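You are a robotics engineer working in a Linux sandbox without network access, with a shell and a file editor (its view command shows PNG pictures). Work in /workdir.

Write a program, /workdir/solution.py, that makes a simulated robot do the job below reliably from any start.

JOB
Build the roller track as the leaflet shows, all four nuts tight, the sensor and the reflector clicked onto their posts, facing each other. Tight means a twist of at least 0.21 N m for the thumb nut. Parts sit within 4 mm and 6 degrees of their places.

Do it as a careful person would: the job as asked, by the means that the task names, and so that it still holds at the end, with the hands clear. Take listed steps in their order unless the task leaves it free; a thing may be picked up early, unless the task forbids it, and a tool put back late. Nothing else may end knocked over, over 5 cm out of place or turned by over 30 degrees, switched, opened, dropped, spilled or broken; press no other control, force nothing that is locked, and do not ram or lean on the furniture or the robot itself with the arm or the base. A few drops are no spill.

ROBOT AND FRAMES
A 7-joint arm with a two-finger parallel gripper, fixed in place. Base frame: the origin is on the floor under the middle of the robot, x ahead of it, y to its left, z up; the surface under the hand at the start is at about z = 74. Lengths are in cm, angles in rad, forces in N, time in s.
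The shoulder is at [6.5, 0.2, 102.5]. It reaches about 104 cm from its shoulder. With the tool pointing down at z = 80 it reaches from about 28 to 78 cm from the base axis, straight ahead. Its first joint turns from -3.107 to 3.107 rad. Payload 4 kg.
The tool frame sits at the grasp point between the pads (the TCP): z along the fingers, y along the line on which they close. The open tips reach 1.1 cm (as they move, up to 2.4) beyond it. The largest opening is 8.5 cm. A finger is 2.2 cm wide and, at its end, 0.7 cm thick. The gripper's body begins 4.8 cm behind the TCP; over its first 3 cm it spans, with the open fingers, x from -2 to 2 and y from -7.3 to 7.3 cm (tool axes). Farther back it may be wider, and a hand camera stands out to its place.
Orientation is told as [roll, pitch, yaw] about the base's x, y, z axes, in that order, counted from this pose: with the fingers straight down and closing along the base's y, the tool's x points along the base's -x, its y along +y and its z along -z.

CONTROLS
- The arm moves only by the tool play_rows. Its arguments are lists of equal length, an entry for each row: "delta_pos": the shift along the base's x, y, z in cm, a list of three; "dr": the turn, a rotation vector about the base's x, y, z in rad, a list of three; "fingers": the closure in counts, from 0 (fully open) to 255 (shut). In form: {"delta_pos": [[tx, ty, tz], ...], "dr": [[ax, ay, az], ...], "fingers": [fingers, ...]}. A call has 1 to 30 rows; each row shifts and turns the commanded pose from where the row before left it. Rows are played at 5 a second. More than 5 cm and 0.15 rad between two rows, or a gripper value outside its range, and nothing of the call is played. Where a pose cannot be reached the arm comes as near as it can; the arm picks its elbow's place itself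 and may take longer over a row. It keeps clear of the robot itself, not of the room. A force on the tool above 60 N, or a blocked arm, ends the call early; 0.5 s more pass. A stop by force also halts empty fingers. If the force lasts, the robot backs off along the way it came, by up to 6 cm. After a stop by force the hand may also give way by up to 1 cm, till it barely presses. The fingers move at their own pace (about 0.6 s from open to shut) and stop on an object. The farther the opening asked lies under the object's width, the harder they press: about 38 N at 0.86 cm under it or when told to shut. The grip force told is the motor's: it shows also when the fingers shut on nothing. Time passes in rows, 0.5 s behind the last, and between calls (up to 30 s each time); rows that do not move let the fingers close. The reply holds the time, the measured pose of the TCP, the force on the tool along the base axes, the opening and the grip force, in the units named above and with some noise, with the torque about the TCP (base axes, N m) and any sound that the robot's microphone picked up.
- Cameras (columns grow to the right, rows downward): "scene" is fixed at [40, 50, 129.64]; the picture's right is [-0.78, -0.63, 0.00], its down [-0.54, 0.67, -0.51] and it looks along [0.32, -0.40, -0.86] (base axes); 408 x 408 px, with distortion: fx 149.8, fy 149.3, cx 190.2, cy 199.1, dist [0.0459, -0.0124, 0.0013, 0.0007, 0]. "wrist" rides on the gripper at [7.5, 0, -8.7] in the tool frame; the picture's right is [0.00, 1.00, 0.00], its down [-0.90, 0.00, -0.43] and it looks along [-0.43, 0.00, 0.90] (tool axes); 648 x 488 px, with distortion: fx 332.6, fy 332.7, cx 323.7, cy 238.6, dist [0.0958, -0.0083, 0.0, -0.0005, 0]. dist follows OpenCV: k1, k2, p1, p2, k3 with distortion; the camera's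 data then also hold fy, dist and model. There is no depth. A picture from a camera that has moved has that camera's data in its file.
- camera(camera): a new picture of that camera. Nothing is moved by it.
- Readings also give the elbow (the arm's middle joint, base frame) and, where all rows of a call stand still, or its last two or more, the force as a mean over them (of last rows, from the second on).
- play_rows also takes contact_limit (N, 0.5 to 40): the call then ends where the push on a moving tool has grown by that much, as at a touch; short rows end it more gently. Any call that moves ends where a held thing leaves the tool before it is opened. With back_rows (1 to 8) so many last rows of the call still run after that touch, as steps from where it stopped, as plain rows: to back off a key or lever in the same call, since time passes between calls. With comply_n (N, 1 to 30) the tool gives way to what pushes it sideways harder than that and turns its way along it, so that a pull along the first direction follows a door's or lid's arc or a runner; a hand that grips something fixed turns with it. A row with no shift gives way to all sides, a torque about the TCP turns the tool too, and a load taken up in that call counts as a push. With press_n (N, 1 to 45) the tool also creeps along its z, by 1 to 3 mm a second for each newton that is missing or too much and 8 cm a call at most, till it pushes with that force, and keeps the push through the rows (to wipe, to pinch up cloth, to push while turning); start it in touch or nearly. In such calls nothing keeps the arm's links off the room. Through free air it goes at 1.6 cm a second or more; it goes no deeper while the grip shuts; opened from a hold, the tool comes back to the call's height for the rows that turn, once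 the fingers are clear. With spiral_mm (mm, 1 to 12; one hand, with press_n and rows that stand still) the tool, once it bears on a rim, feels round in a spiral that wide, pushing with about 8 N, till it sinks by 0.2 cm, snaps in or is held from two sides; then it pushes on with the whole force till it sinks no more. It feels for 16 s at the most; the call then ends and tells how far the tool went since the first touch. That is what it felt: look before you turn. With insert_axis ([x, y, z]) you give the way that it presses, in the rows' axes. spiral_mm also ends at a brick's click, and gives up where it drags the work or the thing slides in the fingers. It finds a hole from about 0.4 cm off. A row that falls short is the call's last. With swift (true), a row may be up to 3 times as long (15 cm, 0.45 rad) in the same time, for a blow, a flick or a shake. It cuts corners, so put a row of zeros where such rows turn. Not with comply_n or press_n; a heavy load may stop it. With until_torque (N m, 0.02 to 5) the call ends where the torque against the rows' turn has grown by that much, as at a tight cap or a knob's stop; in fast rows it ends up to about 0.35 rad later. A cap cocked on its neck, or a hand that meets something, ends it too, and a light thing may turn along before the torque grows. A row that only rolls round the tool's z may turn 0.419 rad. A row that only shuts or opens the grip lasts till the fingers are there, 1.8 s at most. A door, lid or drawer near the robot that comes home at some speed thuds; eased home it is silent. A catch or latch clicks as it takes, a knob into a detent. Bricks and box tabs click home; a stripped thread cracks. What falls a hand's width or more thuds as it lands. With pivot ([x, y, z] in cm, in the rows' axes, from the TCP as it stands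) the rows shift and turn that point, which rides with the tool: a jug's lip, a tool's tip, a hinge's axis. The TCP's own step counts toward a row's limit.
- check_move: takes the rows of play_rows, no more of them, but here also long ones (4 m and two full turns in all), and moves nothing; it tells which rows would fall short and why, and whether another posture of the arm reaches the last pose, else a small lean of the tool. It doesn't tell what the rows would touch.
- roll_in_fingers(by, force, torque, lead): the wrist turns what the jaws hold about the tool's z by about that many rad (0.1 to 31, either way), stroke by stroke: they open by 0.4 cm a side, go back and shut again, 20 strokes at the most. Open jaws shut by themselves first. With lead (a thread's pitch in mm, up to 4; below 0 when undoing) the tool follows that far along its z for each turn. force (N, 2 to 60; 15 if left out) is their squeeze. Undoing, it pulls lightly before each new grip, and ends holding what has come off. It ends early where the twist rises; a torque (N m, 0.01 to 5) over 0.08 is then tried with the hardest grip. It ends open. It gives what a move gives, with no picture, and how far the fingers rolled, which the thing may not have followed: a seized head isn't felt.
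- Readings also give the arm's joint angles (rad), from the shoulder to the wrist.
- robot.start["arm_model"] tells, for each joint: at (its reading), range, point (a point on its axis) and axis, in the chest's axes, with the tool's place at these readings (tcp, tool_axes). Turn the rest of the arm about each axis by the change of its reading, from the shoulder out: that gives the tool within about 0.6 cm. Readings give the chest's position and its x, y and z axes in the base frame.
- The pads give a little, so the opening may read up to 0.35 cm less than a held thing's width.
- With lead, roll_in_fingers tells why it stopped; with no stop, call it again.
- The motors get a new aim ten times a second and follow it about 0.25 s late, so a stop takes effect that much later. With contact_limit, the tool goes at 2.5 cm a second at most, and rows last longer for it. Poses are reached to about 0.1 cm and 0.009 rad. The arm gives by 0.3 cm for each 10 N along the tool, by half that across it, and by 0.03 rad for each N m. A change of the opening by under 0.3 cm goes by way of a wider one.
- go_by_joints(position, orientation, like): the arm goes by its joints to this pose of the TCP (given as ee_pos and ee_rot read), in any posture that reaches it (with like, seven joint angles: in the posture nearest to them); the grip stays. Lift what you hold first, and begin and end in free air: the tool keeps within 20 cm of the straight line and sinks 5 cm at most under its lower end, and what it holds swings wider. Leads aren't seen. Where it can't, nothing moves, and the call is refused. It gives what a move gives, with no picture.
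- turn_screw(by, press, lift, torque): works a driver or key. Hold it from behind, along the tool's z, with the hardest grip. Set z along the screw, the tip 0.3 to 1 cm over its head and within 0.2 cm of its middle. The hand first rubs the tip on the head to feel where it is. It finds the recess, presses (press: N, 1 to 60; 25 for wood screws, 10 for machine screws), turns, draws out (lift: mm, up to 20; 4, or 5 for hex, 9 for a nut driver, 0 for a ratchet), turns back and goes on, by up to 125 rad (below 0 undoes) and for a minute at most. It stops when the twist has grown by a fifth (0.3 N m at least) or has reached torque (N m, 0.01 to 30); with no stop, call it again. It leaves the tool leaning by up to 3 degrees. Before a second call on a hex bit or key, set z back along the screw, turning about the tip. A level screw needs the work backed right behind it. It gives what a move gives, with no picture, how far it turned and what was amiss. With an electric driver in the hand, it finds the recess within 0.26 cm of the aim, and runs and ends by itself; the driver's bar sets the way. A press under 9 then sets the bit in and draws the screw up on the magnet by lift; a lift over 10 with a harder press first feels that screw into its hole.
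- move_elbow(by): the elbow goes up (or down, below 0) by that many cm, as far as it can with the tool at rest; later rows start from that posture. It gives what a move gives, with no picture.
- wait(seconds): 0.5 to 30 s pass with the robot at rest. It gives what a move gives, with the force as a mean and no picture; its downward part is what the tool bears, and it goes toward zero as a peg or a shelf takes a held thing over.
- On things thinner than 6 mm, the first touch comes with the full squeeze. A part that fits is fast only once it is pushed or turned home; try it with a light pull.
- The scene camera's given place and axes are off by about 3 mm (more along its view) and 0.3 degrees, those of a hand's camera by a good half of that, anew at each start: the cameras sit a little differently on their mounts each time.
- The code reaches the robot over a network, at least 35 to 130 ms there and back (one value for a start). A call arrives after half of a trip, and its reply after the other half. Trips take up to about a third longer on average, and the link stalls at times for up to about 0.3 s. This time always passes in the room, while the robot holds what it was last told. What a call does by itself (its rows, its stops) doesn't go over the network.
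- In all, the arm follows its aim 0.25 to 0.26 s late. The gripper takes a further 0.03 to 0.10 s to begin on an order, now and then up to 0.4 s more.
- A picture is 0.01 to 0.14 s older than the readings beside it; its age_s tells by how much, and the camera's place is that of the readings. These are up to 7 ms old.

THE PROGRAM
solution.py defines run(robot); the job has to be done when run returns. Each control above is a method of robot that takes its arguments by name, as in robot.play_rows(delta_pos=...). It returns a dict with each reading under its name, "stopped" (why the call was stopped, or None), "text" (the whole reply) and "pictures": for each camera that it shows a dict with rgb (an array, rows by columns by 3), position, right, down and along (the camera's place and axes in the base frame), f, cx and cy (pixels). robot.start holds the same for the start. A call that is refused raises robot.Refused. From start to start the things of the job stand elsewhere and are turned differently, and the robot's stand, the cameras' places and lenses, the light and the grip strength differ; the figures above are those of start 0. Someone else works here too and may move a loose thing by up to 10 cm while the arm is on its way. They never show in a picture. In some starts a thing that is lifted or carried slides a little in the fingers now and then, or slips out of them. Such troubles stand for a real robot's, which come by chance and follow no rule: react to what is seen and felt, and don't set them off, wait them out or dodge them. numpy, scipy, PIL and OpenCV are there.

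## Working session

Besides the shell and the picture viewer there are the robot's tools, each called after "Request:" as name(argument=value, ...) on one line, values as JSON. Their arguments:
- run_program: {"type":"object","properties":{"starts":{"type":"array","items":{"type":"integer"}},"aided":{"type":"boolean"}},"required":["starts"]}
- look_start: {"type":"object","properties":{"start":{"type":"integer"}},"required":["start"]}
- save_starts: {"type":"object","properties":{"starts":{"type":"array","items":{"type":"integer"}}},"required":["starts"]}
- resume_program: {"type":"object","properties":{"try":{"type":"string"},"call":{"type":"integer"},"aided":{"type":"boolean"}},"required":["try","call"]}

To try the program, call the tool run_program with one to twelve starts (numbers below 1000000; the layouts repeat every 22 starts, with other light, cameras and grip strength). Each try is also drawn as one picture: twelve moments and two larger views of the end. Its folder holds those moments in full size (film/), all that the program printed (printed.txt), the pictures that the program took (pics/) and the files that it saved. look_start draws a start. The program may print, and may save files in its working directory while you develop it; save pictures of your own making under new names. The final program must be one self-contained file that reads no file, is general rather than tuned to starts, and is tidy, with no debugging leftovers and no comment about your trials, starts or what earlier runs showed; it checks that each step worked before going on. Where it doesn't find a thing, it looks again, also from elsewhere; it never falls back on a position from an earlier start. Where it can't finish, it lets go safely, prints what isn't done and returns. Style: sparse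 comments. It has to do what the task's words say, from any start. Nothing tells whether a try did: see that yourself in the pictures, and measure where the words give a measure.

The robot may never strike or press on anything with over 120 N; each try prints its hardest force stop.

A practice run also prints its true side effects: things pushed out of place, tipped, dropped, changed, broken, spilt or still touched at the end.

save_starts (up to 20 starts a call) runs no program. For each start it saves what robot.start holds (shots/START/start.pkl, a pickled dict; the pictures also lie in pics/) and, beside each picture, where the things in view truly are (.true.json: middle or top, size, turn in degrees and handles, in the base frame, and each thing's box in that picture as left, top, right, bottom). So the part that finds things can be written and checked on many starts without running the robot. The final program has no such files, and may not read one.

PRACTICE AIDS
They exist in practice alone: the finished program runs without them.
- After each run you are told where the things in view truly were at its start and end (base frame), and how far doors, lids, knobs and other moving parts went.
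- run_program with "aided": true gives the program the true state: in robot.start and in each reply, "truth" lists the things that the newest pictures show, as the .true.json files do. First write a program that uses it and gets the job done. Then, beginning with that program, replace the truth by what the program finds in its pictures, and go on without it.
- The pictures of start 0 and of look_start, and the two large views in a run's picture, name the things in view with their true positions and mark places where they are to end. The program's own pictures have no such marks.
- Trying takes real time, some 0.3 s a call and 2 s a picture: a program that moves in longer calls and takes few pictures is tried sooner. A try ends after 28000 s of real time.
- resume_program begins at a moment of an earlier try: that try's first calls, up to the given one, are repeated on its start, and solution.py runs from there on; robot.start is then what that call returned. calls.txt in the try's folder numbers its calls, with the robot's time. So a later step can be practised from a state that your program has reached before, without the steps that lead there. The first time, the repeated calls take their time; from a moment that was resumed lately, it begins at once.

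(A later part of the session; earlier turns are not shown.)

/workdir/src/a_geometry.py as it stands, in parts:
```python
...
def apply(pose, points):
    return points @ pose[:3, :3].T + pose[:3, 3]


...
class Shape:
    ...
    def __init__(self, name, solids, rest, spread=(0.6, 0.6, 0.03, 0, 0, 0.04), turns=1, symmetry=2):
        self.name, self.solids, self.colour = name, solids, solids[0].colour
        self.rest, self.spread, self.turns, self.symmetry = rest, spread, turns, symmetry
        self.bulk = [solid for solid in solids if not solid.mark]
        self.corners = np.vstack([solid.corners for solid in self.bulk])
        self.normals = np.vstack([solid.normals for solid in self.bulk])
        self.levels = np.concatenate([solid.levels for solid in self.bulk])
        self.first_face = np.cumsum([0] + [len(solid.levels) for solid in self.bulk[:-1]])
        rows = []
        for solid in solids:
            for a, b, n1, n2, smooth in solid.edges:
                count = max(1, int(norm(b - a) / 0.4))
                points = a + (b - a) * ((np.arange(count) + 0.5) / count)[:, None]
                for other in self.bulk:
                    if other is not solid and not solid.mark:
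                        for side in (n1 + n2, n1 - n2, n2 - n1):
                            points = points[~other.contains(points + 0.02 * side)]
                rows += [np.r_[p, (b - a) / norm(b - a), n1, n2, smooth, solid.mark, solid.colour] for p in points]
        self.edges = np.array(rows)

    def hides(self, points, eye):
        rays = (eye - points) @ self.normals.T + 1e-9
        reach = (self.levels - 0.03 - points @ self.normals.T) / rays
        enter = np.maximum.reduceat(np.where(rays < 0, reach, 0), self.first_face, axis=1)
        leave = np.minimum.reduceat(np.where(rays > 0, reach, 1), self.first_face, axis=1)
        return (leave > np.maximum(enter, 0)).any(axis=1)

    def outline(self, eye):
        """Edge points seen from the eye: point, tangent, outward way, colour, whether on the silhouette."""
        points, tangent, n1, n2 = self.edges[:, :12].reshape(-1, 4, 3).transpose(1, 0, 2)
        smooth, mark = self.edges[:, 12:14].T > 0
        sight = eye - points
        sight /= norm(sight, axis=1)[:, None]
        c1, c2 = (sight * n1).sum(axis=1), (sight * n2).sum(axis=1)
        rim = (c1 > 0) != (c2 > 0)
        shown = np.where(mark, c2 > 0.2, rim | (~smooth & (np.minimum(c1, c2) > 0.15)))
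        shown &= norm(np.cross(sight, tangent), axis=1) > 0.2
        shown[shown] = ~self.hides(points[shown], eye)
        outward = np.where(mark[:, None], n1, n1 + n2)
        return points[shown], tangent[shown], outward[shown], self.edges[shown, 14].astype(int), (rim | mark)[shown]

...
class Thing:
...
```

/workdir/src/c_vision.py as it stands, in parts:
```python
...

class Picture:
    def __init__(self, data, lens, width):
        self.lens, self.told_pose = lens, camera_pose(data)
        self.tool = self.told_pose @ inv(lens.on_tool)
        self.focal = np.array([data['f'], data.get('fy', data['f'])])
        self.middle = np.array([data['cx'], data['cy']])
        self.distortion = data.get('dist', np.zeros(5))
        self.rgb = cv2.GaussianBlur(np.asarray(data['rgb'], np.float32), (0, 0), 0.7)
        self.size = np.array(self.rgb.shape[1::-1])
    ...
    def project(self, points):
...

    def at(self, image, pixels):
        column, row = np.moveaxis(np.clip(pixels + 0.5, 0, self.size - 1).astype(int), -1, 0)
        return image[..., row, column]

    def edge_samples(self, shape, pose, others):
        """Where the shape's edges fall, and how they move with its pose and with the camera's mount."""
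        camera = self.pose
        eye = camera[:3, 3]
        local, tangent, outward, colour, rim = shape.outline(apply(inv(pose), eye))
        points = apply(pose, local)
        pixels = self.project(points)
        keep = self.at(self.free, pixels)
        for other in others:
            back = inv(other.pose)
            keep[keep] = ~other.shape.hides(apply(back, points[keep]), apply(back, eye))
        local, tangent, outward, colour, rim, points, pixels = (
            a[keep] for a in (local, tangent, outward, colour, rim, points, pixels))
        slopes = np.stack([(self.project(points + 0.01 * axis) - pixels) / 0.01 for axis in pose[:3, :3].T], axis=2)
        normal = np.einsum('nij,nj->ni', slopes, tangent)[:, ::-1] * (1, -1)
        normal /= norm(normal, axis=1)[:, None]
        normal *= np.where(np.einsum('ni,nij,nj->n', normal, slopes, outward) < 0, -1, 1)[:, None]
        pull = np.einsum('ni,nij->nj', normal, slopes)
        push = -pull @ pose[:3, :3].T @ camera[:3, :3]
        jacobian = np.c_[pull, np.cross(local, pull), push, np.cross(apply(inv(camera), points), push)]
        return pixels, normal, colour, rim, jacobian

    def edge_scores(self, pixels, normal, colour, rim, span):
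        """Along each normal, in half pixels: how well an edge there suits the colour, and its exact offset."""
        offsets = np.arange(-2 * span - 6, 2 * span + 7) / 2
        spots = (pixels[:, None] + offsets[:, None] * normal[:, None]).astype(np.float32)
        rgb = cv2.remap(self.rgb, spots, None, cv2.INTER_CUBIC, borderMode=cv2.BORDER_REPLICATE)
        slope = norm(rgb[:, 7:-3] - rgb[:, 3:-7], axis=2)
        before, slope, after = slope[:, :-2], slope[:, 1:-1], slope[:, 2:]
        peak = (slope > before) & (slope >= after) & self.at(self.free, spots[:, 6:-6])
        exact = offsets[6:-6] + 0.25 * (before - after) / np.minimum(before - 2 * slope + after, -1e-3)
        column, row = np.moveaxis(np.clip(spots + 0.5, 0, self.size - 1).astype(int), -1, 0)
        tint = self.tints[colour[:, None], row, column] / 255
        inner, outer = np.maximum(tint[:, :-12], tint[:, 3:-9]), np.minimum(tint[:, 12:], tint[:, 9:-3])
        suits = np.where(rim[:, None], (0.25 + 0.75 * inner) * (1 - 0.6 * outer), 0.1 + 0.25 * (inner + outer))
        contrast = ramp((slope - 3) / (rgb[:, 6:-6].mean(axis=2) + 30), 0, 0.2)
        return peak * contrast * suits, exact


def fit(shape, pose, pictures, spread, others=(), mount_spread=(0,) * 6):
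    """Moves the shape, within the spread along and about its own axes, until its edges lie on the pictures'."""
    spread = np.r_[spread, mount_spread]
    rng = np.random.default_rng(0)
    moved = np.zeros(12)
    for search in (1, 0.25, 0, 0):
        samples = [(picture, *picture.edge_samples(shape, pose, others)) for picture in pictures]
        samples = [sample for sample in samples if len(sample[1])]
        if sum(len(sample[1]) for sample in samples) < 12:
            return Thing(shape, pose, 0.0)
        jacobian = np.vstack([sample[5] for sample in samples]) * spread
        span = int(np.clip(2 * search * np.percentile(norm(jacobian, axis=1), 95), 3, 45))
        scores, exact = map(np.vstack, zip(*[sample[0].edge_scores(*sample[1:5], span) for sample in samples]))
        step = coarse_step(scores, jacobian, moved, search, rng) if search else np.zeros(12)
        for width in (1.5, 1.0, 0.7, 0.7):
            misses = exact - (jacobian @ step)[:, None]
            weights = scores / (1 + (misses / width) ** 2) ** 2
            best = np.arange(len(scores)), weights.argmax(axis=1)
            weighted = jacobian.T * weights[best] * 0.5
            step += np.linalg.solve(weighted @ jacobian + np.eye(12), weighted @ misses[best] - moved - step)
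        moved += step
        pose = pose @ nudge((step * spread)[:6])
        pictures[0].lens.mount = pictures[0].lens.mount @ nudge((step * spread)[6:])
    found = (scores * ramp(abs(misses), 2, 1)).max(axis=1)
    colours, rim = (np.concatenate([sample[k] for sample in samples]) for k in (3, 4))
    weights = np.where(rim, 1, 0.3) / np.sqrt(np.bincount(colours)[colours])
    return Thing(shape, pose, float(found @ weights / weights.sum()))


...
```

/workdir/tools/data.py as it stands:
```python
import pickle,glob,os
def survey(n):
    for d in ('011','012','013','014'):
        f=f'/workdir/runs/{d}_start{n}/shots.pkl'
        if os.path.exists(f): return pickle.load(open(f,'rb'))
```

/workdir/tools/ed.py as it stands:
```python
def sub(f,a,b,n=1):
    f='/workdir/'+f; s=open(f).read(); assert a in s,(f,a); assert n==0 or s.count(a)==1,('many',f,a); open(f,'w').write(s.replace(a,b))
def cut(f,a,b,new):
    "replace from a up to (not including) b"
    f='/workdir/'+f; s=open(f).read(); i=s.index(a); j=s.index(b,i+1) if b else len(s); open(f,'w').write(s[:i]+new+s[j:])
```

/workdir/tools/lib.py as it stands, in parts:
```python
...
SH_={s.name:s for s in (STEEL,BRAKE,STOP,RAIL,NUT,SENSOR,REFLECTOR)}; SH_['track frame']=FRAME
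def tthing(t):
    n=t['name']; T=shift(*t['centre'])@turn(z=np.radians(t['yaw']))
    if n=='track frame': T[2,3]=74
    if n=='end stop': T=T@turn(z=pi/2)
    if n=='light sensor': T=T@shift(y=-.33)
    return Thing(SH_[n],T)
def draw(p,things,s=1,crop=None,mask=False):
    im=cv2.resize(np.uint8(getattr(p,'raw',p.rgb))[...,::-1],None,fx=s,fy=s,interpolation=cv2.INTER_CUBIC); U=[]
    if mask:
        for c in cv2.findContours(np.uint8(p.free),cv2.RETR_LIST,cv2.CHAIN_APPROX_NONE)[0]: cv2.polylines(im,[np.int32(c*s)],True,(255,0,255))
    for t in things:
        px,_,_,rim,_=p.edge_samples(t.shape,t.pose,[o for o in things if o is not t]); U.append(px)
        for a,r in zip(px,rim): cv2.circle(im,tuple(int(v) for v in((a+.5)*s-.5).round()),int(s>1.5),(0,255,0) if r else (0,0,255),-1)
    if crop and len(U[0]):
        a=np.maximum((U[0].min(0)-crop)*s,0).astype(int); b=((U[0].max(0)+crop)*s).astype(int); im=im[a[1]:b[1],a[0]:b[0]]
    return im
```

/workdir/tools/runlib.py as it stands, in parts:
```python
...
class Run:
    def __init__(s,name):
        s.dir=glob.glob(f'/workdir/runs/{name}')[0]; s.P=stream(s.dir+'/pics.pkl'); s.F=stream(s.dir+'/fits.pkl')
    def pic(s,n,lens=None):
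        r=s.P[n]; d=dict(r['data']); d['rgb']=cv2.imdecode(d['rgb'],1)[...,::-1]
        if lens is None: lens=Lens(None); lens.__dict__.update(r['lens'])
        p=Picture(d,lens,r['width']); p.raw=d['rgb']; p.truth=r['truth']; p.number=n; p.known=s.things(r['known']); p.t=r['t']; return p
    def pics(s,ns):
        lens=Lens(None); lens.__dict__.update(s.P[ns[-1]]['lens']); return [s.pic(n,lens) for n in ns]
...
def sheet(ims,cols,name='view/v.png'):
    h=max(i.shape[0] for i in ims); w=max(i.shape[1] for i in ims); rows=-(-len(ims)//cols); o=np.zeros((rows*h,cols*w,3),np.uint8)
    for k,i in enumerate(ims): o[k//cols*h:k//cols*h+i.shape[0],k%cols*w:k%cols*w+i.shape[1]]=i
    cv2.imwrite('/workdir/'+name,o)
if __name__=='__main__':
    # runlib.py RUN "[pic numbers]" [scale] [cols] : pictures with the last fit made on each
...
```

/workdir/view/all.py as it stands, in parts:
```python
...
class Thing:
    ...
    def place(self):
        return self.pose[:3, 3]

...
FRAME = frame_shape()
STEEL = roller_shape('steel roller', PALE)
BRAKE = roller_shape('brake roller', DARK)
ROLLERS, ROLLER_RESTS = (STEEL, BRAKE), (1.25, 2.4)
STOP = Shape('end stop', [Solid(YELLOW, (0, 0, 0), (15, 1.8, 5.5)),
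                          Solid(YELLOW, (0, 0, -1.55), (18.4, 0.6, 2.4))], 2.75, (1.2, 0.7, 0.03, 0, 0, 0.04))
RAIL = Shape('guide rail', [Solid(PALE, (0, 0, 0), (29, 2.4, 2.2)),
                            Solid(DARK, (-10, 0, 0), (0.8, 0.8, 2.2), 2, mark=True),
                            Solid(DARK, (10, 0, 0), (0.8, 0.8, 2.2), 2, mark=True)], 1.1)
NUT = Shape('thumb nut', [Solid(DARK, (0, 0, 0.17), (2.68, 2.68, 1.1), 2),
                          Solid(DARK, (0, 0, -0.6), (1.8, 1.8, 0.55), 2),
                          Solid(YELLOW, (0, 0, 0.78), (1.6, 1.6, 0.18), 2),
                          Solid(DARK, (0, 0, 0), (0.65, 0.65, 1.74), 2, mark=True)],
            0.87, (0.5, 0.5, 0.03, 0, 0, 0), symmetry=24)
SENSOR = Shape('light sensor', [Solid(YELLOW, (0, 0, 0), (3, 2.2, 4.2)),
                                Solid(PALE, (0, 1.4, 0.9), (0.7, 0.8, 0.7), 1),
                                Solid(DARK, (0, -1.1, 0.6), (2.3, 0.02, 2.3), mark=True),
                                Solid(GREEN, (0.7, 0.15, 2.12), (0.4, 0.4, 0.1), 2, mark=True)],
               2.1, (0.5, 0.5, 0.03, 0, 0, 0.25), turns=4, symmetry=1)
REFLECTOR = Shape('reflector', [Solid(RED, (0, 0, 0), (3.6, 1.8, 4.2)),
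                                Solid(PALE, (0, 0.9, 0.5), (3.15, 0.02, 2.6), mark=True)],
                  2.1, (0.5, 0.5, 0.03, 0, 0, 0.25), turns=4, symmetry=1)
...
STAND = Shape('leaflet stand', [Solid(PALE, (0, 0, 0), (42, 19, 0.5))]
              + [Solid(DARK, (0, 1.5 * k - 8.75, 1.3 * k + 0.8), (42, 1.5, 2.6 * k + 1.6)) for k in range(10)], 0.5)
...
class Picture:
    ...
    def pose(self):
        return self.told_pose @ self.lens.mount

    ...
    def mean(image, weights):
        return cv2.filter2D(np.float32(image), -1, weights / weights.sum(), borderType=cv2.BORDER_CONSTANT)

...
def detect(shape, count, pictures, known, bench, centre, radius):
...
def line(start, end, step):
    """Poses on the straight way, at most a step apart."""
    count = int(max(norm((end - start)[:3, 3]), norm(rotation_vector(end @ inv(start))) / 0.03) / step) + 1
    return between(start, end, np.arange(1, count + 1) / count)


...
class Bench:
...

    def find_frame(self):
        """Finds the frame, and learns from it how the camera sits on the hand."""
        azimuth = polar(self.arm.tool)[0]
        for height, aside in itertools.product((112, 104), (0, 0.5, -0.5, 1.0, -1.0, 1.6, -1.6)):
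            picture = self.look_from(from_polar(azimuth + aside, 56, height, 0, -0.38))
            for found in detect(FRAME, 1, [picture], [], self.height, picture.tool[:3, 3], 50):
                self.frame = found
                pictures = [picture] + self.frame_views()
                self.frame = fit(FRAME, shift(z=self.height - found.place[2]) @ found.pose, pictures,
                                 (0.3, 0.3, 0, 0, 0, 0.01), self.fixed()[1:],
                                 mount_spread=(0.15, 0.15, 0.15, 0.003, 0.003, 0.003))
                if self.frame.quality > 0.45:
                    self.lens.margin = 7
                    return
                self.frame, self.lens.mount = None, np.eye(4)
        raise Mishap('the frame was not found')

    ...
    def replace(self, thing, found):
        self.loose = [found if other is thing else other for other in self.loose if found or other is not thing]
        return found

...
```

```bash
cd /workdir && for s in 4 14 19; do echo == $s; grep -v "^ *[0-9.]*    \.\|  pic [0-9]*$\|fit \(gauge\|align\|seen_at\|<gen\)" runs/015_start$s/log.txt | grep "roller\|!!" | grep -v "> pick\|fit pick" | cut -c1-130 | head -24; done
```

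```text
== 4
          steel roller q0.73 [62.59, -32.65, 76.4] yaw 89 err [0.09, -0.05, 0.0] yaw -91.0 tilt 0
          steel roller q0.73 [68.1, -32.78, 76.4] yaw 89 err [0.1, -0.08, 0.0] yaw -91.0 tilt 0
          steel roller q0.61 [42.56, -32.41, 75.25] yaw 91 err [0.16, -0.01, 0.05] yaw 91.0 tilt 0
          steel roller q0.60 [82.11, -32.43, 75.25] yaw 103 err [0.01, 0.07, 0.05] yaw -77.0 tilt 0
          steel roller q0.59 [66.54, -70.39, 76.4] yaw 0 err [-1.46, -37.69, 0.0] yaw -91.0 tilt 0
          brake roller q0.73 [57.06, -32.5, 76.4] yaw 89 err [0.06, 0.0, 0.0] yaw -91.0 tilt 0
  115.0 > inspect steel roller q0.55 [42.48, -32.37, 75.23] yaw 91 err [0.08, 0.03, 0.03] yaw 91.0 tilt 0
  148.6 > mount ======== roller 1
  154.4 > inspect steel roller q0.82 [62.52, -32.59, 76.37] yaw 89 err [0.02, 0.01, -0.03] yaw -91.0 tilt 0
  181.7 > mount ======== roller 2
  189.4 > inspect steel roller q0.59 [67.96, -32.65, 76.37] yaw 89 err [0.06, 0.05, -0.03] yaw -91.0 tilt 0
  216.3 > mount ======== roller 3
  225.1 !! inspect the steel roller has been moved
  236.6 > inspect steel roller q0.46 [82.25, -32.49, 74.84] yaw 103 err [0.15, 0.01, -0.36] yaw -77.0 tilt 0
  262.4 > inspect steel roller q0.47 [52.22, -47.88, 75.23] yaw 137 err [0.02, 0.02, 0.03] yaw -43.0 tilt 15
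  301.7 > mount ======== roller 4
  308.2 > inspect brake roller q0.76 [56.96, -32.45, 76.35] yaw 89 err [-0.04, 0.05, -0.05] yaw -91.0 tilt 0
  347.2 > mount ======== roller 5
  356.6 !! inspect the steel roller has been moved
  365.2 > inspect steel roller q0.37 [46.73, -70.62, 75.71] yaw 0 err [-4.67, -38.32, -0.69] yaw -91.0 tilt 0
  376.7 !! pick the fingers missed the steel roller
  384.2 !! inspect the steel roller has been moved
  394.7 !! inspect the steel roller has been moved
  403.3 !! inspect the steel roller has been moved
== 14
          steel roller q0.66 [57.26, -26.41, 76.4] yaw 90 err [0.06, 0.09, 0.0] yaw -90.0 tilt 0
          steel roller q0.65 [68.27, -26.47, 76.4] yaw 90 err [0.07, 0.03, 0.0] yaw -90.0 tilt 0
          steel roller q0.64 [62.75, -26.45, 76.4] yaw 90 err [0.05, 0.05, 0.0] yaw -90.0 tilt 0
          steel roller q0.60 [40.73, -26.42, 76.4] yaw 90 err [0.03, 0.08, 0.0] yaw -90.0 tilt 0
          steel roller q0.47 [74.05, 75.96, 74.63] yaw -2 err [5.85, 102.46, -1.77] yaw -90.0 tilt 0
          brake roller q0.85 [73.11, -33.06, 75.25] yaw 95 err [0.01, 0.14, 0.05] yaw 95.0 tilt 0
  107.6 > inspect steel roller q0.68 [40.73, -26.44, 76.37] yaw 90 err [0.03, 0.06, -0.03] yaw -90.0 tilt 0
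  131.6 > mount ======== roller 1
  137.4 > inspect steel roller q0.70 [57.19, -26.44, 76.37] yaw 90 err [-0.01, 0.06, -0.03] yaw -90.0 tilt 0
  165.9 > mount ======== roller 2
  171.5 > inspect steel roller q0.70 [62.76, -26.48, 76.37] yaw 90 err [-0.04, 0.02, -0.03] yaw -90.0 tilt 0
  199.5 > mount ======== roller 3
  206.1 > inspect steel roller q0.56 [68.24, -26.46, 76.37] yaw 90 err [-0.06, 0.04, -0.03] yaw -90.0 tilt 0
  214.9 !! pick the fingers missed the steel roller
  219.5 > inspect steel roller q0.64 [68.05, -26.45, 76.36] yaw 90 err [0.05, 0.05, -0.04] yaw -90.0 tilt 0
  245.0 > mount ======== roller 4
  249.4 > inspect brake roller q0.83 [73.07, -33.16, 75.2] yaw 95 err [-0.03, 0.04, -0.0] yaw 95.0 tilt 0
  276.0 > mount ======== roller 5
  289.6 !! inspect the steel roller has been moved
  300.5 !! inspect the steel roller has been moved
  309.6 !! inspect the steel roller has been moved
  317.9 !! inspect the steel roller has been moved
  325.9 > inspect steel roller q0.39 [61.53, 75.47, 75.74] yaw -0 err [-0.47, 55.17, -3.06] yaw -7.0 tilt 0
  338.4 !! pick the fingers missed the steel roller
== 19
          steel roller q0.71 [62.39, -33.61, 76.4] yaw 99 err [-0.01, 0.09, 0.0] yaw -81.0 tilt 0
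          steel roller q0.70 [40.66, -37.07, 76.4] yaw 99 err [0.06, 0.03, 0.0] yaw -81.0 tilt 0
          steel roller q0.68 [56.94, -34.49, 76.4] yaw 99 err [0.04, 0.01, 0.0] yaw -81.0 tilt 0
          steel roller q0.55 [46.12, -36.26, 76.4] yaw 99 err [0.02, 0.04, 0.0] yaw -81.0 tilt 0
          steel roller q0.50 [76.04, -33.81, 75.41] yaw 61 err [-0.06, 0.09, 0.21] yaw 60.0 tilt 0
          brake roller q0.68 [51.46, -35.29, 76.4] yaw 99 err [-0.04, 0.11, 0.0] yaw -81.0 tilt 0
  112.8 > inspect steel roller q0.70 [40.6, -36.96, 76.38] yaw 99 err [0.0, 0.14, -0.02] yaw -81.0 tilt 0
  155.3 > mount ======== roller 1
  161.1 > inspect steel roller q0.60 [46.03, -36.09, 76.38] yaw 99 err [-0.07, 0.21, -0.02] yaw -81.0 tilt 0
  202.2 > mount ======== roller 2
  207.4 > inspect steel roller q0.65 [56.89, -34.39, 76.37] yaw 99 err [-0.01, 0.11, -0.03] yaw -81.0 tilt 0
  233.4 > mount ======== roller 3
  242.9 > inspect steel roller q0.54 [62.5, -33.55, 74.37] yaw 98 err [0.1, 0.05, -2.03] yaw -81.0 tilt 0
  267.9 > inspect steel roller q0.46 [52.13, -49.69, 75.22] yaw 169 err [-0.07, 0.11, -0.08] yaw -11.0 tilt 4
  294.2 > mount ======== roller 4
  300.2 > inspect brake roller q0.82 [51.41, -35.32, 76.36] yaw 99 err [-0.09, 0.08, -0.04] yaw -81.0 tilt 0
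  327.1 > mount ======== roller 5
  331.9 > inspect steel roller q0.57 [76.0, -33.85, 75.38] yaw 60 err [-0.1, 0.05, 0.18] yaw 60.0 tilt 0
  335.0 !! pick the steel roller is not where it was
  341.7 !! inspect the steel roller has been moved
  352.9 > inspect steel roller q0.54 [72.46, -38.85, 74.78] yaw 60 err [0.06, 0.05, -0.52] yaw 60.0 tilt 7
  359.5 !! pick something is in the way of the fingers at the steel roller
  370.9 > inspect steel roller q0.58 [72.23, -39.17, 74.78] yaw 60 err [-0.17, -0.27, -0.52] yaw 60.0 tilt 7
  404.7 > inspect steel roller q0.44 [54.04, -47.83, 75.25] yaw -177 err [-0.16, 0.07, -0.05] yaw -177.0 tilt 9
```

```bash
cd /workdir && cat > tools/t_survey.py <<'EOF'
# re-runs the first survey of recorded runs; prints qualities of true (by shape) and false finds
from runlib import *
from multiprocessing import Pool
def first_survey(R):
    k=[f for f in R.F if f['who']=='find_frame'][-1]['pics'][-1]+1
    P=R.pics(list(range(k,k+8))); T={}
    for p in P:
        for t in p.truth:
            if t['name'] in SH_: T[(t['name'],round(t['centre'][0]),round(t['centre'][1]))]=tthing(t)
    return P,list(T.values()),R.pic(k+8).known[:2]
def one(name):
    R=Run(name)
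    if not any(f['who']=='find_frame' for f in R.F): return name
    P,T,known=first_survey(R); known=[t for t in known if t.shape in(FRAME,STAND)]; out=''; t0=time.time()
    for sh,c in((RAIL,2),(STOP,1),(STEEL,5),(BRAKE,1),(SENSOR,1),(REFLECTOR,1),(NUT,4)):
        if len(sys.argv)>2 and sh.name.split()[-1][:3] not in sys.argv[2]:
            known+=[t for t in T if t.shape is sh]; continue
        f=detect(sh,c+2,P,known,74,known[0].place,70); tr=[];fa=[]
        for t in f:
            u=min((u for u in T if u.shape is sh),key=lambda u:norm(u.place-t.place)); d=norm(u.place-t.place)
            if d<1.5: tr.append('%.0f%s'%(100*t.quality,'(%.1f)'%d if d>.3 else '')); known.append(t)
            else: fa.append('%.0f@%.0f,%.0f'%(100*t.quality,*t.place[:2]))
        out+=' %s %s%s%s'%(sh.name.split()[0 if sh in ROLLERS else -1][:3].upper(),' '.join(tr),' MISS' if len(tr)<c else '',' |'+' '.join(fa) if fa else '')
    return '%s %.0fs%s'%(name.replace('_start','_'),time.time()-t0,out)
if __name__=='__main__':
    names=[os.path.basename(d) for a in sys.argv[1].split(',') for d in sorted(glob.glob('/workdir/runs/'+a))]
    with Pool(2) as p:
        for r in p.imap(one,names): print(r,flush=True)
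EOF
OMP_NUM_THREADS=1 timeout 570 python tools/t_survey.py "014*,015*"
```

```text
014_1 34s RAI 75 68 STO 76 STE 56 51 51 50 44 |42@86,-51 38@32,-32 BRA 71 SEN 43 REF 86 NUT 69 67 65 59
014_5 34s RAI 83 82 |36@72,71 STO 80 STE 65 64 60 59 57 |40@37,-28 BRA 72 SEN 49 |38@94,-54 REF 92 |37@49,55 NUT 71 68 66 66
015_start0
015_13 49s RAI 84 83 |38@75,71 STO 88 STE 72 66 65 61 57 |40@69,71 BRA 74 SEN 61 REF 79 NUT 77 76 73 68
015_14 39s RAI 90 74 |36@68,76 STO 81 STE 66 65 64 60 57 |44@74,76 BRA 86 SEN 52 REF 82 NUT 80 74 71 64
015_19 32s RAI 80 75 |37@70,-71 STO 85 STE 72 70 68 55 50(0.3) |40@64,-71 37@32,44 BRA 68 SEN 65 REF 74 NUT 70 69 69 63
015_2 33s RAI 81 77 |38@71,71 STO 88 STE 69 68 68 68 67 |60@83,70 39@73,71 BRA 74 SEN 58 REF 92 NUT 77 75 71 68
015_21 36s RAI 83 81 |40@47,91 STO 80 |43@94,-36 STE 75 71 62 57 54 |51@51,91 BRA 67 SEN 52 REF 88 NUT 69 68 67 66
015_3 37s RAI 84 80 STO 79 STE 70 66 63 60 53 |44@75,75 BRA 71 SEN 62 REF 87 NUT 75 74 72 72
015_4 30s RAI 81 71 |39@61,-71 STO 91 STE 73 72 60 59 48 |59@67,-70 46@49,-70 BRA 74 SEN 54 REF 85 NUT 76 75 73 73
015_6 31s RAI 83 80 STO 88 STE 68 68 67 64 61 |39@69,61 38@80,61 BRA 78 SEN 60 REF 89 NUT 73 71 64 59
015_7 28s RAI 77 68 STO 73 |38@96,-44 STE 60 56 56 50 47 |50@64,-56 43@83,-56 BRA 63 SEN 51 REF 80 NUT 73 66 63 55
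015_8 30s RAI 91 80 |40@49,91 STO 82 |45@94,-36 STE 73 69 63 54 53 |43@46,91 BRA 73 SEN 50 REF 83 NUT 77 76 74 74
015_9 26s RAI 75 MISS |42@59,-66 STO 78 STE 62 61 57 56 49(1.3) |46@30,22 43@74,-66 BRA 71 SEN 53 REF 86 NUT 70 66 64 59
```

```bash
cd /workdir/tools && python - <<'EOF'
from ed import *
f='src/a_geometry.py'
sub(f,'''        for solid in solids:
            for a, b, n1, n2, smooth in solid.edges:
''','''        for index, solid in enumerate(solids):
            for a, b, n1, n2, smooth in solid.edges:
                way = n1 if solid.mark else n1 + n2
                group = 4 * index + np.argmax([1.01 * way[0], -1.01 * way[0], way[1], -way[1]])
''')
sub(f,"rows += [np.r_[p, (b - a) / norm(b - a), n1, n2, smooth, solid.mark, solid.colour] for p in points]",
"traits = np.r_[(b - a) / norm(b - a), n1, n2, smooth, solid.mark, solid.colour, group]\n                rows += [np.r_[point, traits] for point in points]")
sub(f,"Edge points seen from the eye: point, tangent, outward way, colour, whether on the silhouette.","Edge points seen from the eye: point, tangent, outward way, colour, whether on the silhouette, group.")
sub(f,"        return points[shown], tangent[shown], outward[shown], self.edges[shown, 14].astype(int), (rim | mark)[shown]",
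"        colour, group = self.edges[:, 14:].T.astype(int)\n        return [a[shown] for a in (points, tangent, outward, colour, rim | mark, group)]")
f='src/c_vision.py'
cut(f,"        local, tangent, outward, colour, rim = shape.outline","        slopes =",'''        outline = shape.outline(apply(inv(pose), eye))
        points = apply(pose, outline[0])
        pixels = self.project(points)
        keep = self.at(self.free, pixels)
        for other in others:
            back = inv(other.pose)
            keep[keep] = ~other.shape.hides(apply(back, points[keep]), apply(back, eye))
        points, pixels, local, tangent, outward, colour, rim, group = (a[keep] for a in (points, pixels, *outline))
''')
sub(f,"        return pixels, normal, colour, rim, jacobian\n","        mirroring = (shape is STEEL) * (group < 4) * 0.5 * norm(pull, axis=1)\n        return Edges(pixels, normal, colour, rim, group, mirroring, jacobian)\n")
sub(f,"class Picture:","Edges = namedtuple('Edges', 'pixels normal colour rim group mirroring jacobian')\nEdges.__doc__ = 'mirroring: for how many pixels inward the surface may show the colours round about.'\n\n\nclass Picture:")
cut(f,"    def edge_scores(","        rgb = cv2.remap",'''    def edge_scores(self, edges, span):
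        """Along each normal, in half pixels: how well an edge there suits the colour, and its exact offset."""
        offsets = np.arange(-2 * span - 6, 2 * span + 7) / 2
        spots = (edges.pixels[:, None] + offsets[:, None] * edges.normal[:, None]).astype(np.float32)
''')
cut(f,"        column, row = np.moveaxis(np.clip(spots + 0.5","        contrast =",'''        tint, deep = (self.tints[(edges.colour[:, None], *self.indices(some))] / 255
                      for some in (spots, spots - (edges.mirroring[:, None] * edges.normal)[:, None]))
        inner = np.max([tint[:, :-12], tint[:, 3:-9], deep[:, 3:-9]], axis=0)
        outer = np.minimum(tint[:, 12:], tint[:, 9:-3])
        suits = np.where(edges.rim[:, None], (0.25 + 0.75 * inner) * (1 - 0.6 * outer), 0.1 + 0.25 * (inner + outer))
''')
cut(f,"    def at(self","    def edge_samples",'''    def indices(self, pixels):
        return np.moveaxis(np.clip(pixels + 0.5, 0, self.size - 1).astype(int), -1, 0)[::-1]

    def at(self, image, pixels):
        return image[(..., *self.indices(pixels))]

''')
cut(f,"        samples = [(picture, *picture.edge_samples","        step = coarse_step",'''        samples = [picture.edge_samples(shape, pose, others) for picture in pictures]
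        edges = Edges(*map(np.concatenate, zip(*samples)))
        if len(edges.pixels) < 12:
            return Thing(shape, pose, 0.0)
        jacobian = edges.jacobian * spread
        span = int(np.clip(2 * search * np.percentile(norm(jacobian, axis=1), 95), 3, 45))
        scores, exact = map(np.vstack, zip(*[picture.edge_scores(sample, span)
                                             for picture, sample in zip(pictures, samples) if len(sample.pixels)]))
''')
cut(f,"    colours, rim = (np.concatenate","    return Thing(shape, pose, float",'''    weights = np.where(edges.rim, 1, 0.3) / np.sqrt(np.bincount(edges.group)[edges.group])
''')
sub('tools/lib.py',"px,_,_,rim,_=p.edge_samples(t.shape,t.pose,[o for o in things if o is not t])","e=p.edge_samples(t.shape,t.pose,[o for o in things if o is not t]); px,rim=e.pixels,e.rim")
EOF
cd ..; OMP_NUM_THREADS=1 timeout 570 python tools/t_survey.py "014*,015*"
```

```text
014_1 31s RAI 76 66 STO 75 STE 62 57 57 56 51 |37@86,-51 BRA 71 SEN 44 REF 87 NUT 63 61 59 53
014_5 31s RAI 84 82 STO 80 STE 70 68 65 65 62 BRA 70 SEN 51 |39@94,-54 REF 92 |37@49,55 NUT 65 61 61 60
015_start0
015_13 32s RAI 86 84 STO 86 STE 73 67 67 66 58 BRA 72 SEN 63 REF 79 NUT 70 69 67 63
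015_14 32s RAI 90 78 STO 81 STE 73 71 71 70 65 BRA 84 SEN 53 REF 81 NUT 72 69 65 59
015_19 32s RAI 82 78 STO 84 STE 73 71 71 58 51 BRA 69 SEN 66 REF 75 NUT 64 63 62 58
015_2 34s RAI 84 77 STO 87 STE 74 73 73 73 72 |42@83,70 BRA 73 SEN 60 REF 92 NUT 74 69 66 62
015_21 34s RAI 84 81 STO 80 |38@94,-36 STE 80 76 70 66 64 BRA 65 SEN 52 REF 88 NUT 63 62 61 61
015_3 33s RAI 85 82 STO 80 STE 71 70 67 66 63 BRA 70 SEN 62 REF 88 NUT 68 68 67 66
015_4 29s RAI 83 76 |38@73,-71 STO 90 STE 75 73 66 60 56 |48@67,-70 BRA 73 SEN 56 REF 84 NUT 69 68 66 66
015_6 30s RAI 85 82 STO 88 STE 73 72 67 66 66 BRA 78 SEN 62 REF 89 NUT 71 66 62 53
015_7 20s RAI 77 68 STO 73 |37@96,-44 STE 63 63 60 59 54 |36@64,-56 BRA 62 SEN 52 REF 79 NUT 66 60 57 50
015_8 30s RAI 89 82 STO 81 |44@94,-36 STE 74 72 66 62 61 BRA 72 SEN 51 REF 83 NUT 70 69 68 67
015_9 23s RAI 77 MISS STO 79 STE 64 63 61 60 54(0.9) |38@30,22 BRA 72 SEN 55 REF 86 NUT 63 60 56 56
```

```bash
cd /workdir && awk '$1>900 && $1<1104' runs/015_start2/log.txt | grep "   \.\|>" | grep -o "^ *[0-9.]* *\.[0-9]* [a-z_]* \(\[[^]]*\]\)\?\|\] \[[0-9., -]*\] F\|  \[[0-9., -]*\] F\|j3/7 [-0-9. ]*.\{0,90\}\|> .*" | paste -sd' ' | sed 's/  */ /g; s/ \([0-9]*\.[0-9] \.\)/\n\1/g' | cut -c1-200 | head -24; for s in 6 9 19; do echo == $s; grep -B2 -A1 "move_elbo" runs/015_start$s/log.txt | grep "   \." | sed 's/F \[.*w \([0-9]\)/ w \1/' | cut -c1-240 | head -4; done
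```

```text
903.1 .260 play_rows [17.21, -21.69, 7.61, 14] [49.25, 12.69, 87.49] F j3/7 -0.089 -0.131
904.3 .262 play_rows [-0.14, 0.09, -1.43, 1] [49.22, 12.8, 85.96] F j3/7 -0.091 -0.127
905.1 .263 play_rows [-0.11, -0.02, 0.1, 1] [49.0, 12.82, 86.14] F j3/7 -0.089 -0.133
905.9 .264 play_rows [0.06, -0.02, -0.05, 1] [49.06, 12.73, 86.05] F j3/7 -0.084 -0.14
906.7 .265 play_rows [0.02, 0.03, 0.0, 1] [49.04, 12.76, 86.07] F j3/7 -0.087 -0.136
908.1 .266 play_rows [0.07, 0.02, -1.31, 7] j3/7 -0.086 -0.138 stopped in row 4: TOUCH
911.5 .267 play_rows [0.0, 0.0, 0.0, 1] j3/7 -0.087 -0.133 stopped in row 1: it sank and bears again, or is held from two sides; the commanded pose i
912.5 .268 play_rows [0.0, 0.0, 0.0, 1] [49.16, 12.71, 84.98] F j3/7 -0.087 -0.133
913.3 .269 play_rows [-0.12, 0.01, 0.0, 1] [49.08, 12.8, 84.98] F j3/7 -0.087 -0.134
914.1 .270 play_rows [-0.04, -0.08, 0.0, 1] [49.06, 12.61, 84.98] F j3/7 -0.087 -0.131
914.9 .271 play_rows [-0.01, 0.07, 0.0, 1] [48.98, 12.69, 85.0] F j3/7 -0.087 -0.134
915.7 .272 play_rows [0.03, 0.01, -0.01, 1] [48.99, 12.69, 85.0] F j3/7 -0.087 -0.134
976.7 .273 roll_in_f j3/7 0.625 -2.073 {'fingers rolled': 14.992, 'strokes': 6}
1035.5 .274 roll_in_f j3/7 0.927 -3.061 {'fingers rolled': 13.788, 'strokes': 5}
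1088.4 .275 roll_in_f j3/7 0.855 -2.81 the twist at the wrist rose to the torque asked for {'fingers rolled': 8.954, 'strokes': 5
1089.4 .276 play_rows [0.0, 0.0, 0.0, 1] [49.06, 12.7, 84.5] F j3/7 0.855 -2.812
1090.5 .277 play_rows [0.0, 0.0, 0.0, 13] j3/7 0.857 -2.815 stopped in row 3: the torque grew by the amount asked; the commanded pose is now the measu > screw_on True gap None
1091.5 .278 play_rows [0.0, 0.0, 0.0, 1] [49.06, 12.71, 84.5] F j3/7 0.859 -2.815
1093.1 .279 play_rows [0.0, 0.0, 4.0, 5] [49.04, 12.69, 88.49] F j3/7 0.909 -2.869
1095.6 .280 play_rows [-0.02, -0.07, 8.0, 7] [48.89, 12.74, 96.5] F j3/7 1.019 -2.951
1096.8 .281 move_elbo j3/7 0.909 -3.011 {'out of reach, approached as far as the arm can': 'row 1'} 1096.8 > frame pic [66] q 0.50 [57.61, 0.91, 74.0] moved [-0.02, 0.04, 0.0] [0.0, 0.0, -0.0] err [0.
1100.3 .283 play_rows [18.31, 24.72, -8.06, 30] [53.55, 16.78, 94.73] F j3/7 2.049 -3.063 {'out of reach, approached as far as the arm can': 'row 8 (row 8: joint 6, 7 at its end (1
1101.2 .284 play_rows [0.0, 0.0, 0.0, 1] [53.55, 16.76, 94.74] F j3/7 2.047 -3.063
== 6
 1087.3    .290 play_rows [0.0, 0.0, 4.0, 5]  [44.8, 3.26, 88.5]  w 3.63 j3/7 0.906 -2.19  
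 1089.8    .291 play_rows [0.11, -0.0, 8.0, 7]  [44.67, 3.27, 96.25]  w 8.53 j3/7 0.997 -2.316  
 1091.7    .292 move_elbo  {'by': 20} [44.67, 3.27, 96.26]  w 1'}
== 9
 1292.5    .380 play_rows [0.0, 0.0, 4.0, 5]  [40.95, 14.77, 88.53]  w 3.62 j3/7 0.895 -2.189  
 1295.0    .381 play_rows [-0.16, 0.07, 8.0, 7]  [40.85, 15.02, 96.58]  w 8.52 j3/7 0.995 -2.34  
 1296.2    .382 move_elbo  {'by': 20} [40.85, 15.04, 96.65]  w 1'}
 1506.7    .406 play_rows [0.0, 0.0, 4.0, 5]  [41.27, -5.16, 88.51]  w 3.61 j3/7 1.089 -2.436  
== 19
  502.3    .244 play_rows [-8.91, 17.55, 0.63, 27]  [55.15, 18.65, 95.52]  w 8.51 j3/7 -0.983 2.243  
  504.6    .245 move_elbo  {'by': 20} [55.12, 18.7, 95.5]  w 1'}
 1455.8    .390 play_rows [0.0, 0.0, 4.0, 5]  [46.47, -11.83, 88.44]  w 3.64 j3/7 0.904 -2.072  
 1458.2    .391 play_rows [-0.02, 0.17, 8.0, 7]  [46.47, -11.62, 96.54]  w 8.5 j3/7 0.995 -2.185  
```

```bash
cd /workdir && cat > tools/t_top.py <<'EOF'
# t_top.py RUN cx cy half z : orthographic top view from the survey pictures (each separately for the best 2)
from runlib import *
from t_survey import first_survey
ims=[]
for spec in sys.argv[1:]:
    name,cx,cy,h,z=spec.split(','); cx,cy,h,z=map(float,(cx,cy,h,z))
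    R=Run(name); P,T,K=first_survey(R); l=np.arange(-h,h,.06)
    g=np.stack(np.broadcast_arrays(cx-l[:,None],cy-l,z),axis=2)
    p=min(P,key=lambda p:norm(p.pose[:2,3]-(cx,cy))+60*(1-p.at(p.free,p.project(g[::20,::20])).mean()))
    im=cv2.remap(np.ascontiguousarray(p.raw[...,::-1]),np.float32(p.project(g)),None,cv2.INTER_CUBIC)
    for v in range(-100,100,5):
        a=int((cx-v+h)/.06); b=int((cy-v+h)/.06)
        cv2.line(im,(0,a),(12,a),(255,0,255)); cv2.putText(im,str(v),(14,a+4),0,.4,(255,0,255)); cv2.line(im,(b,0),(b,12),(255,0,255)); cv2.putText(im,str(v),(b-10,24),0,.4,(255,0,255))
    ims.append(im)
sheet(ims,3)
EOF
OMP_NUM_THREADS=1 python tools/t_top.py 015_start7,53,-21,20,76 015_start9,36,5,20,76 015_start9,48,-28,20,76
```

```text
(no output)
```

View /workdir/view/v.png

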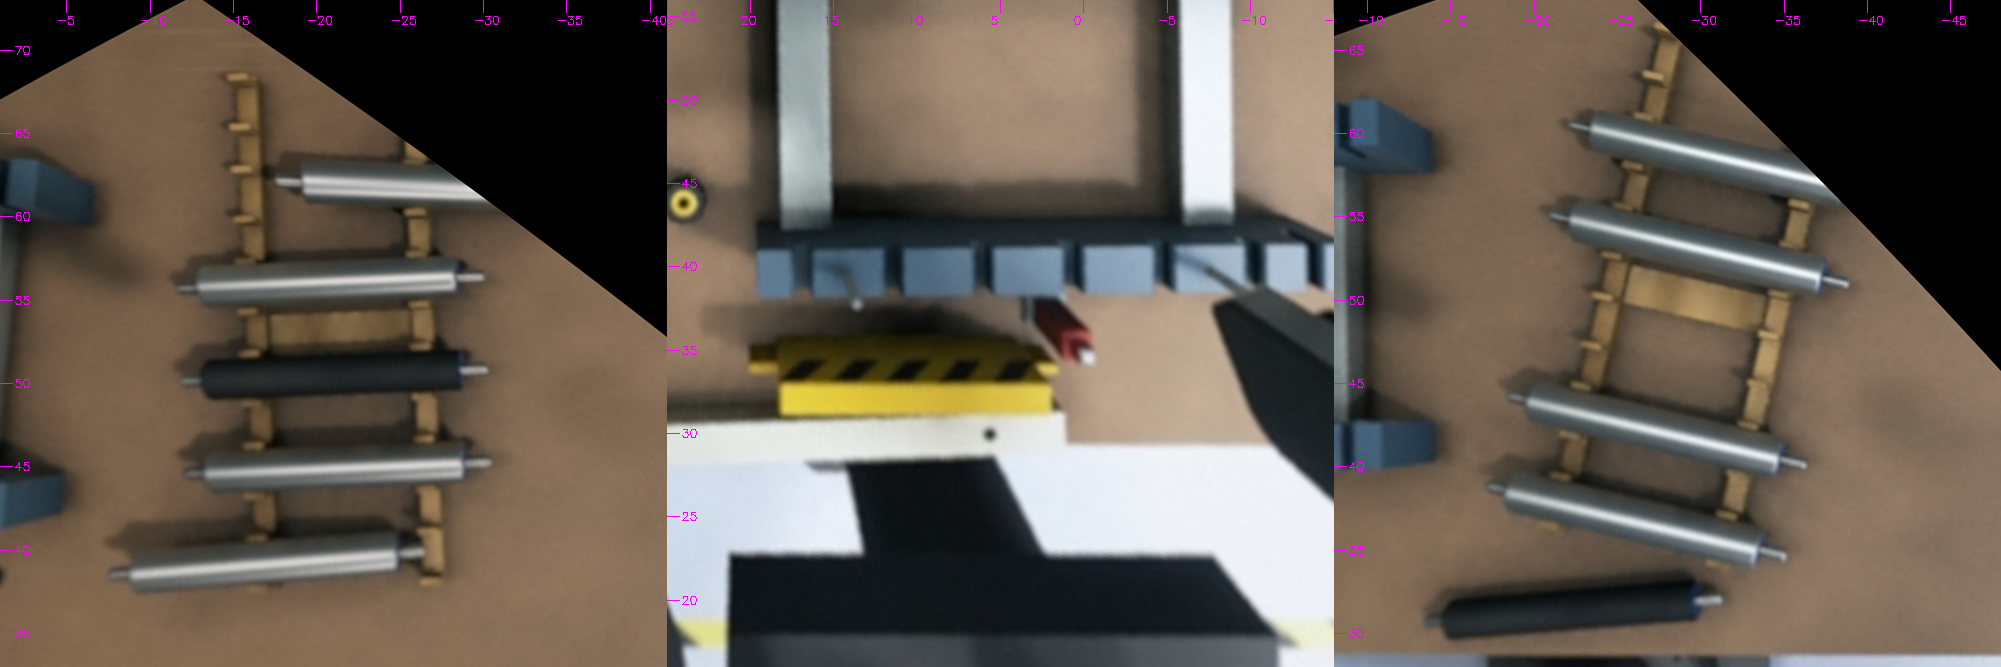

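```bash
cd /workdir && python tools/summ.py 015_start{3,6,8,9,19,21} 015_start2 -q | cut -c1-230 | grep -v "^ *$" | head -70; python tools/summ.py 015_start* | grep -o "g\.[0-9]*(m[0-9.]*) a" | sort | uniq -c
```

```text
## 015_start19
  294 roller 4  i.54 p.29 c4.3 g.43(m1.1) PUT i.46 p.29 c0.5 g.74 a.52 ok 0.04 f.61 f.61 s.67
  431 roller 6  i.57 p.15(m0.3) 
    335.0 !! pick the steel roller is not where it was
    341.7 !! inspect the steel roller has been moved
      i.54 p.28 
    359.5 !! pick something is in the way of the fingers at the steel roller
      i.58 p.27 c7.0 g.34(m0.6) PUT i.44 p.26 c0.3 g.57 a.63 ok 0.04 f.65 f.64 s.55
  542 rail 2    i.97 p.95 c3.7 g.91 a.54 SP[-0.05,-0.28,-0.76] False 2.64 g.90 a.51 ok 0.06 f.36 f.36 s.86
 1459 nut 4     i.85 p.74 c3.0 g.66 PUT i.75 p.70 c0.0 g.72 a.41 SP[-0.04,0.01,0.0] R15 R14 R9T UT ok f.53 f.52 s.79
 1547 sensor    i.73 p.66 c1.1 g.55 a.54 SP[0.16,-0.07,-1.19]snap HEARD pop False 0.73 pop g.55 a.53 SP[0.13,-0.05,-1.19]snap ok -0.01 f.33 f.33 s.69
## 015_start2
  143 roller 1  find_frame.67 SURVEY i.77 p.04 
    113.1 !! pick the steel roller is not where it was
      i.69 p.39 c0.4 g.77 a.55 ok 0.01 f.55 f.55 s.66
  254 roller 4  
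    222.4 !! inspect the steel roller has been moved
      i.65 p.45 c0.7 g.71 a.59 ok -0.07 f.61 f.61 s.43
  rest i.78 p.78 
    1164.3 !! pick the fingers missed the thumb nut
      i.80 p.90 
    1197.7 !! pick the fingers missed the thumb nut
      i.73 p.75 
    1230.4 !! pick the fingers missed the thumb nut
      i.80 p.79 
    1260.5 !! pick the fingers missed the thumb nut
      i.81 p.80 
    1290.9 !! pick the fingers missed the thumb nut
## 015_start21
  917 nut 2     i.69 p.29 c0.0 g.65 a.48 SP[0.14,-0.33,-0.7] R15 R15 R9 R2T ut? ok f.54 f.52 s.87
 1163 nut 3     i.77 p.71 c2.4 g.65 PUT i.70 p.45 c0.0 g.66 a.28 SP[0.05,-0.21,-0.68] R15 R15 R9T UT ok f.29 f.33 s.81
 1407 nut 4     i.81 p.71 c4.2 g.66 PUT i.70 p.42 c0.0 g.71 a.36 SP[-0.17,-0.18,-0.7] R15 R14 R9T ut? ok f.50 f.50 s.74
 1515 sensor    i.71 p.69 c1.7 HEARD thud 
    1471.5 !! travel the light sensor slipped out of the fingers
    1479.5 !! inspect the light sensor has been moved
      i.70 p.68 c0.5 g.51 a.59 SP[0.17,-0.14,-1.21]snap ok -0.03 f.27 f.27 s.64
## 015_start3
  350 roller 6  i.52 p.49 c6.7 g.53 PUT i.52 p.38 c0.4 g.88(m0.3) a.59 ok 0.07 f.52 f.52 s.79
  429 rail 1    i.99 p.92 c1.6 g.83 a.29 SP[-0.06,-0.28,-1.14] False 2.33 g.84 a.34 SP[-0.18,0.01,-3.3] ok 0.0 f.46 f.46 s.86
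 1163 nut 3     i.76 p.57 c1.5 g.56 PUT i.68 p.49 c0.0 g.59 a.45 SP[0.02,0.0,-0.01] R15 R15 R8T UT ok f.53 f.51 s.79
 1420 nut 4     i.87 p.74 c3.7 g.68 PUT i.71 p.66 c0.0 g.66 a.50 SP[0.02,0.01,-0.08]? R15 R15 R8T UT ok f.58 f.59 s.77
 1487 reflector i.79 p.83 c0.9 g.98(m0.4) PUT i.81 p.69 c0.1 g.91 a.61 SP[0.05,0.01,-0.08]snap ok -0.01 f.41 f.41 s.88
 1537 sensor    i.46 p.41 c0.0 g.70 a.33 SP[-0.27,-0.01,-1.12] False 0.95 g.62(m0.5) a.37 SP[-0.04,-0.06,-0.08]snap ok 0.11 f.25 f.27(m0.7) s.55
## 015_start6
  879 nut 2     i.68 p.63 c0.0 g.57 a.46 SP[-0.02,0.01,-0.02]? R15 R13 R10T ut? ok f.51 f.52 s.80
## 015_start8
  473 rail 2    i.89 p.84 c8.7 g.79 PUT i.94 p.94 c1.2 g.72 a.56 SP[-0.24,-0.25,-3.5] ok 0.14 f.35 f.34 s.91
 1151 nut 3     i.91 p.78 c3.0 g.68 PUT i.72 p.53 c0.0 g.71 a.29 SP[-0.06,-0.07,-0.69] R15 R13 R9T UT ok f.37 f.38 s.79
 1391 nut 4     i.83 p.72 c4.6 g.62(m0.3) PUT i.72 p.29 c0.0 g.66 a.38 SP[-0.18,-0.29,-0.71] R15 R14 R9T UT ok f.54 f.52 s.78
## 015_start9
  328 roller 4  i.50 p.37 c0.1 g.72 a.53 SP[0.06,-0.02,-0.7] False 0.85 g.69 a.36 SP[0.07,0.01,-0.6] False 0.84 g.59 a.37 SP[0.11,0.0,-0.56] False 0.83 g.63 a.37 ok -0.03 f.54 f.54 s.45
  372 roller 5  i.82 p.66 c0.5 g.52(m0.4) a.53 SP[-0.17,0.01,-0.49] False 0.44 g.74(m0.4) a.51 ok 0.0 f.64 f.64 s.54
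  433 roller 6  i.47 p.27 
    387.0 !! pick something is in the way of the fingers at the steel roller
      i.45 p.25 c5.1 g.60(m0.6) a.52 SP[-0.16,0.11,-0.04] ok 0.17 f.55 f.55 s.32
  500 end stop  i.89 p.83 c0.1 g.86 a.54 SP[-0.33,-0.02,-0.84] False 1.06 g.86 a.53 SP[-0.35,0.16,-0.75] False 1.03 g.85 a.52 SP[-0.26,-0.02,-0.81] False 1.04 g.81 a.52 ok -0.07 f.61 f.61 s.97
  642 rail 2    
    547.5 !! inspect the guide rail is not where it was
      SURVEY i.91 p.84 c1.2 g.84 a.60 SP[-0.1,0.01,-0.06]? ok 0.03 f.34 f.34 s.87
 1621 sensor    i.76 p.00 
    1575.1 !! pick the light sensor is not where it was
    1582.2 !! inspect the light sensor has been moved
      i.78 p.70 c0.1 g.48 a.58 SP[0.25,0.09,-1.19]snap ok -0.02 f.34 f.35 s.69
      1 g.46(m0.5) a
      3 g.52(m0.4) a
      1 g.60(m0.6) a
      1 g.62(m0.5) a
      1 g.73(m0.4) a
      1 g.74(m0.4) a
      1 g.75(m0.4) a
      1 g.83(m0.6) a
      1 g.88(m0.3) a
      1 g.95(m0.7) a
      1 g.97(m0.3) a
```

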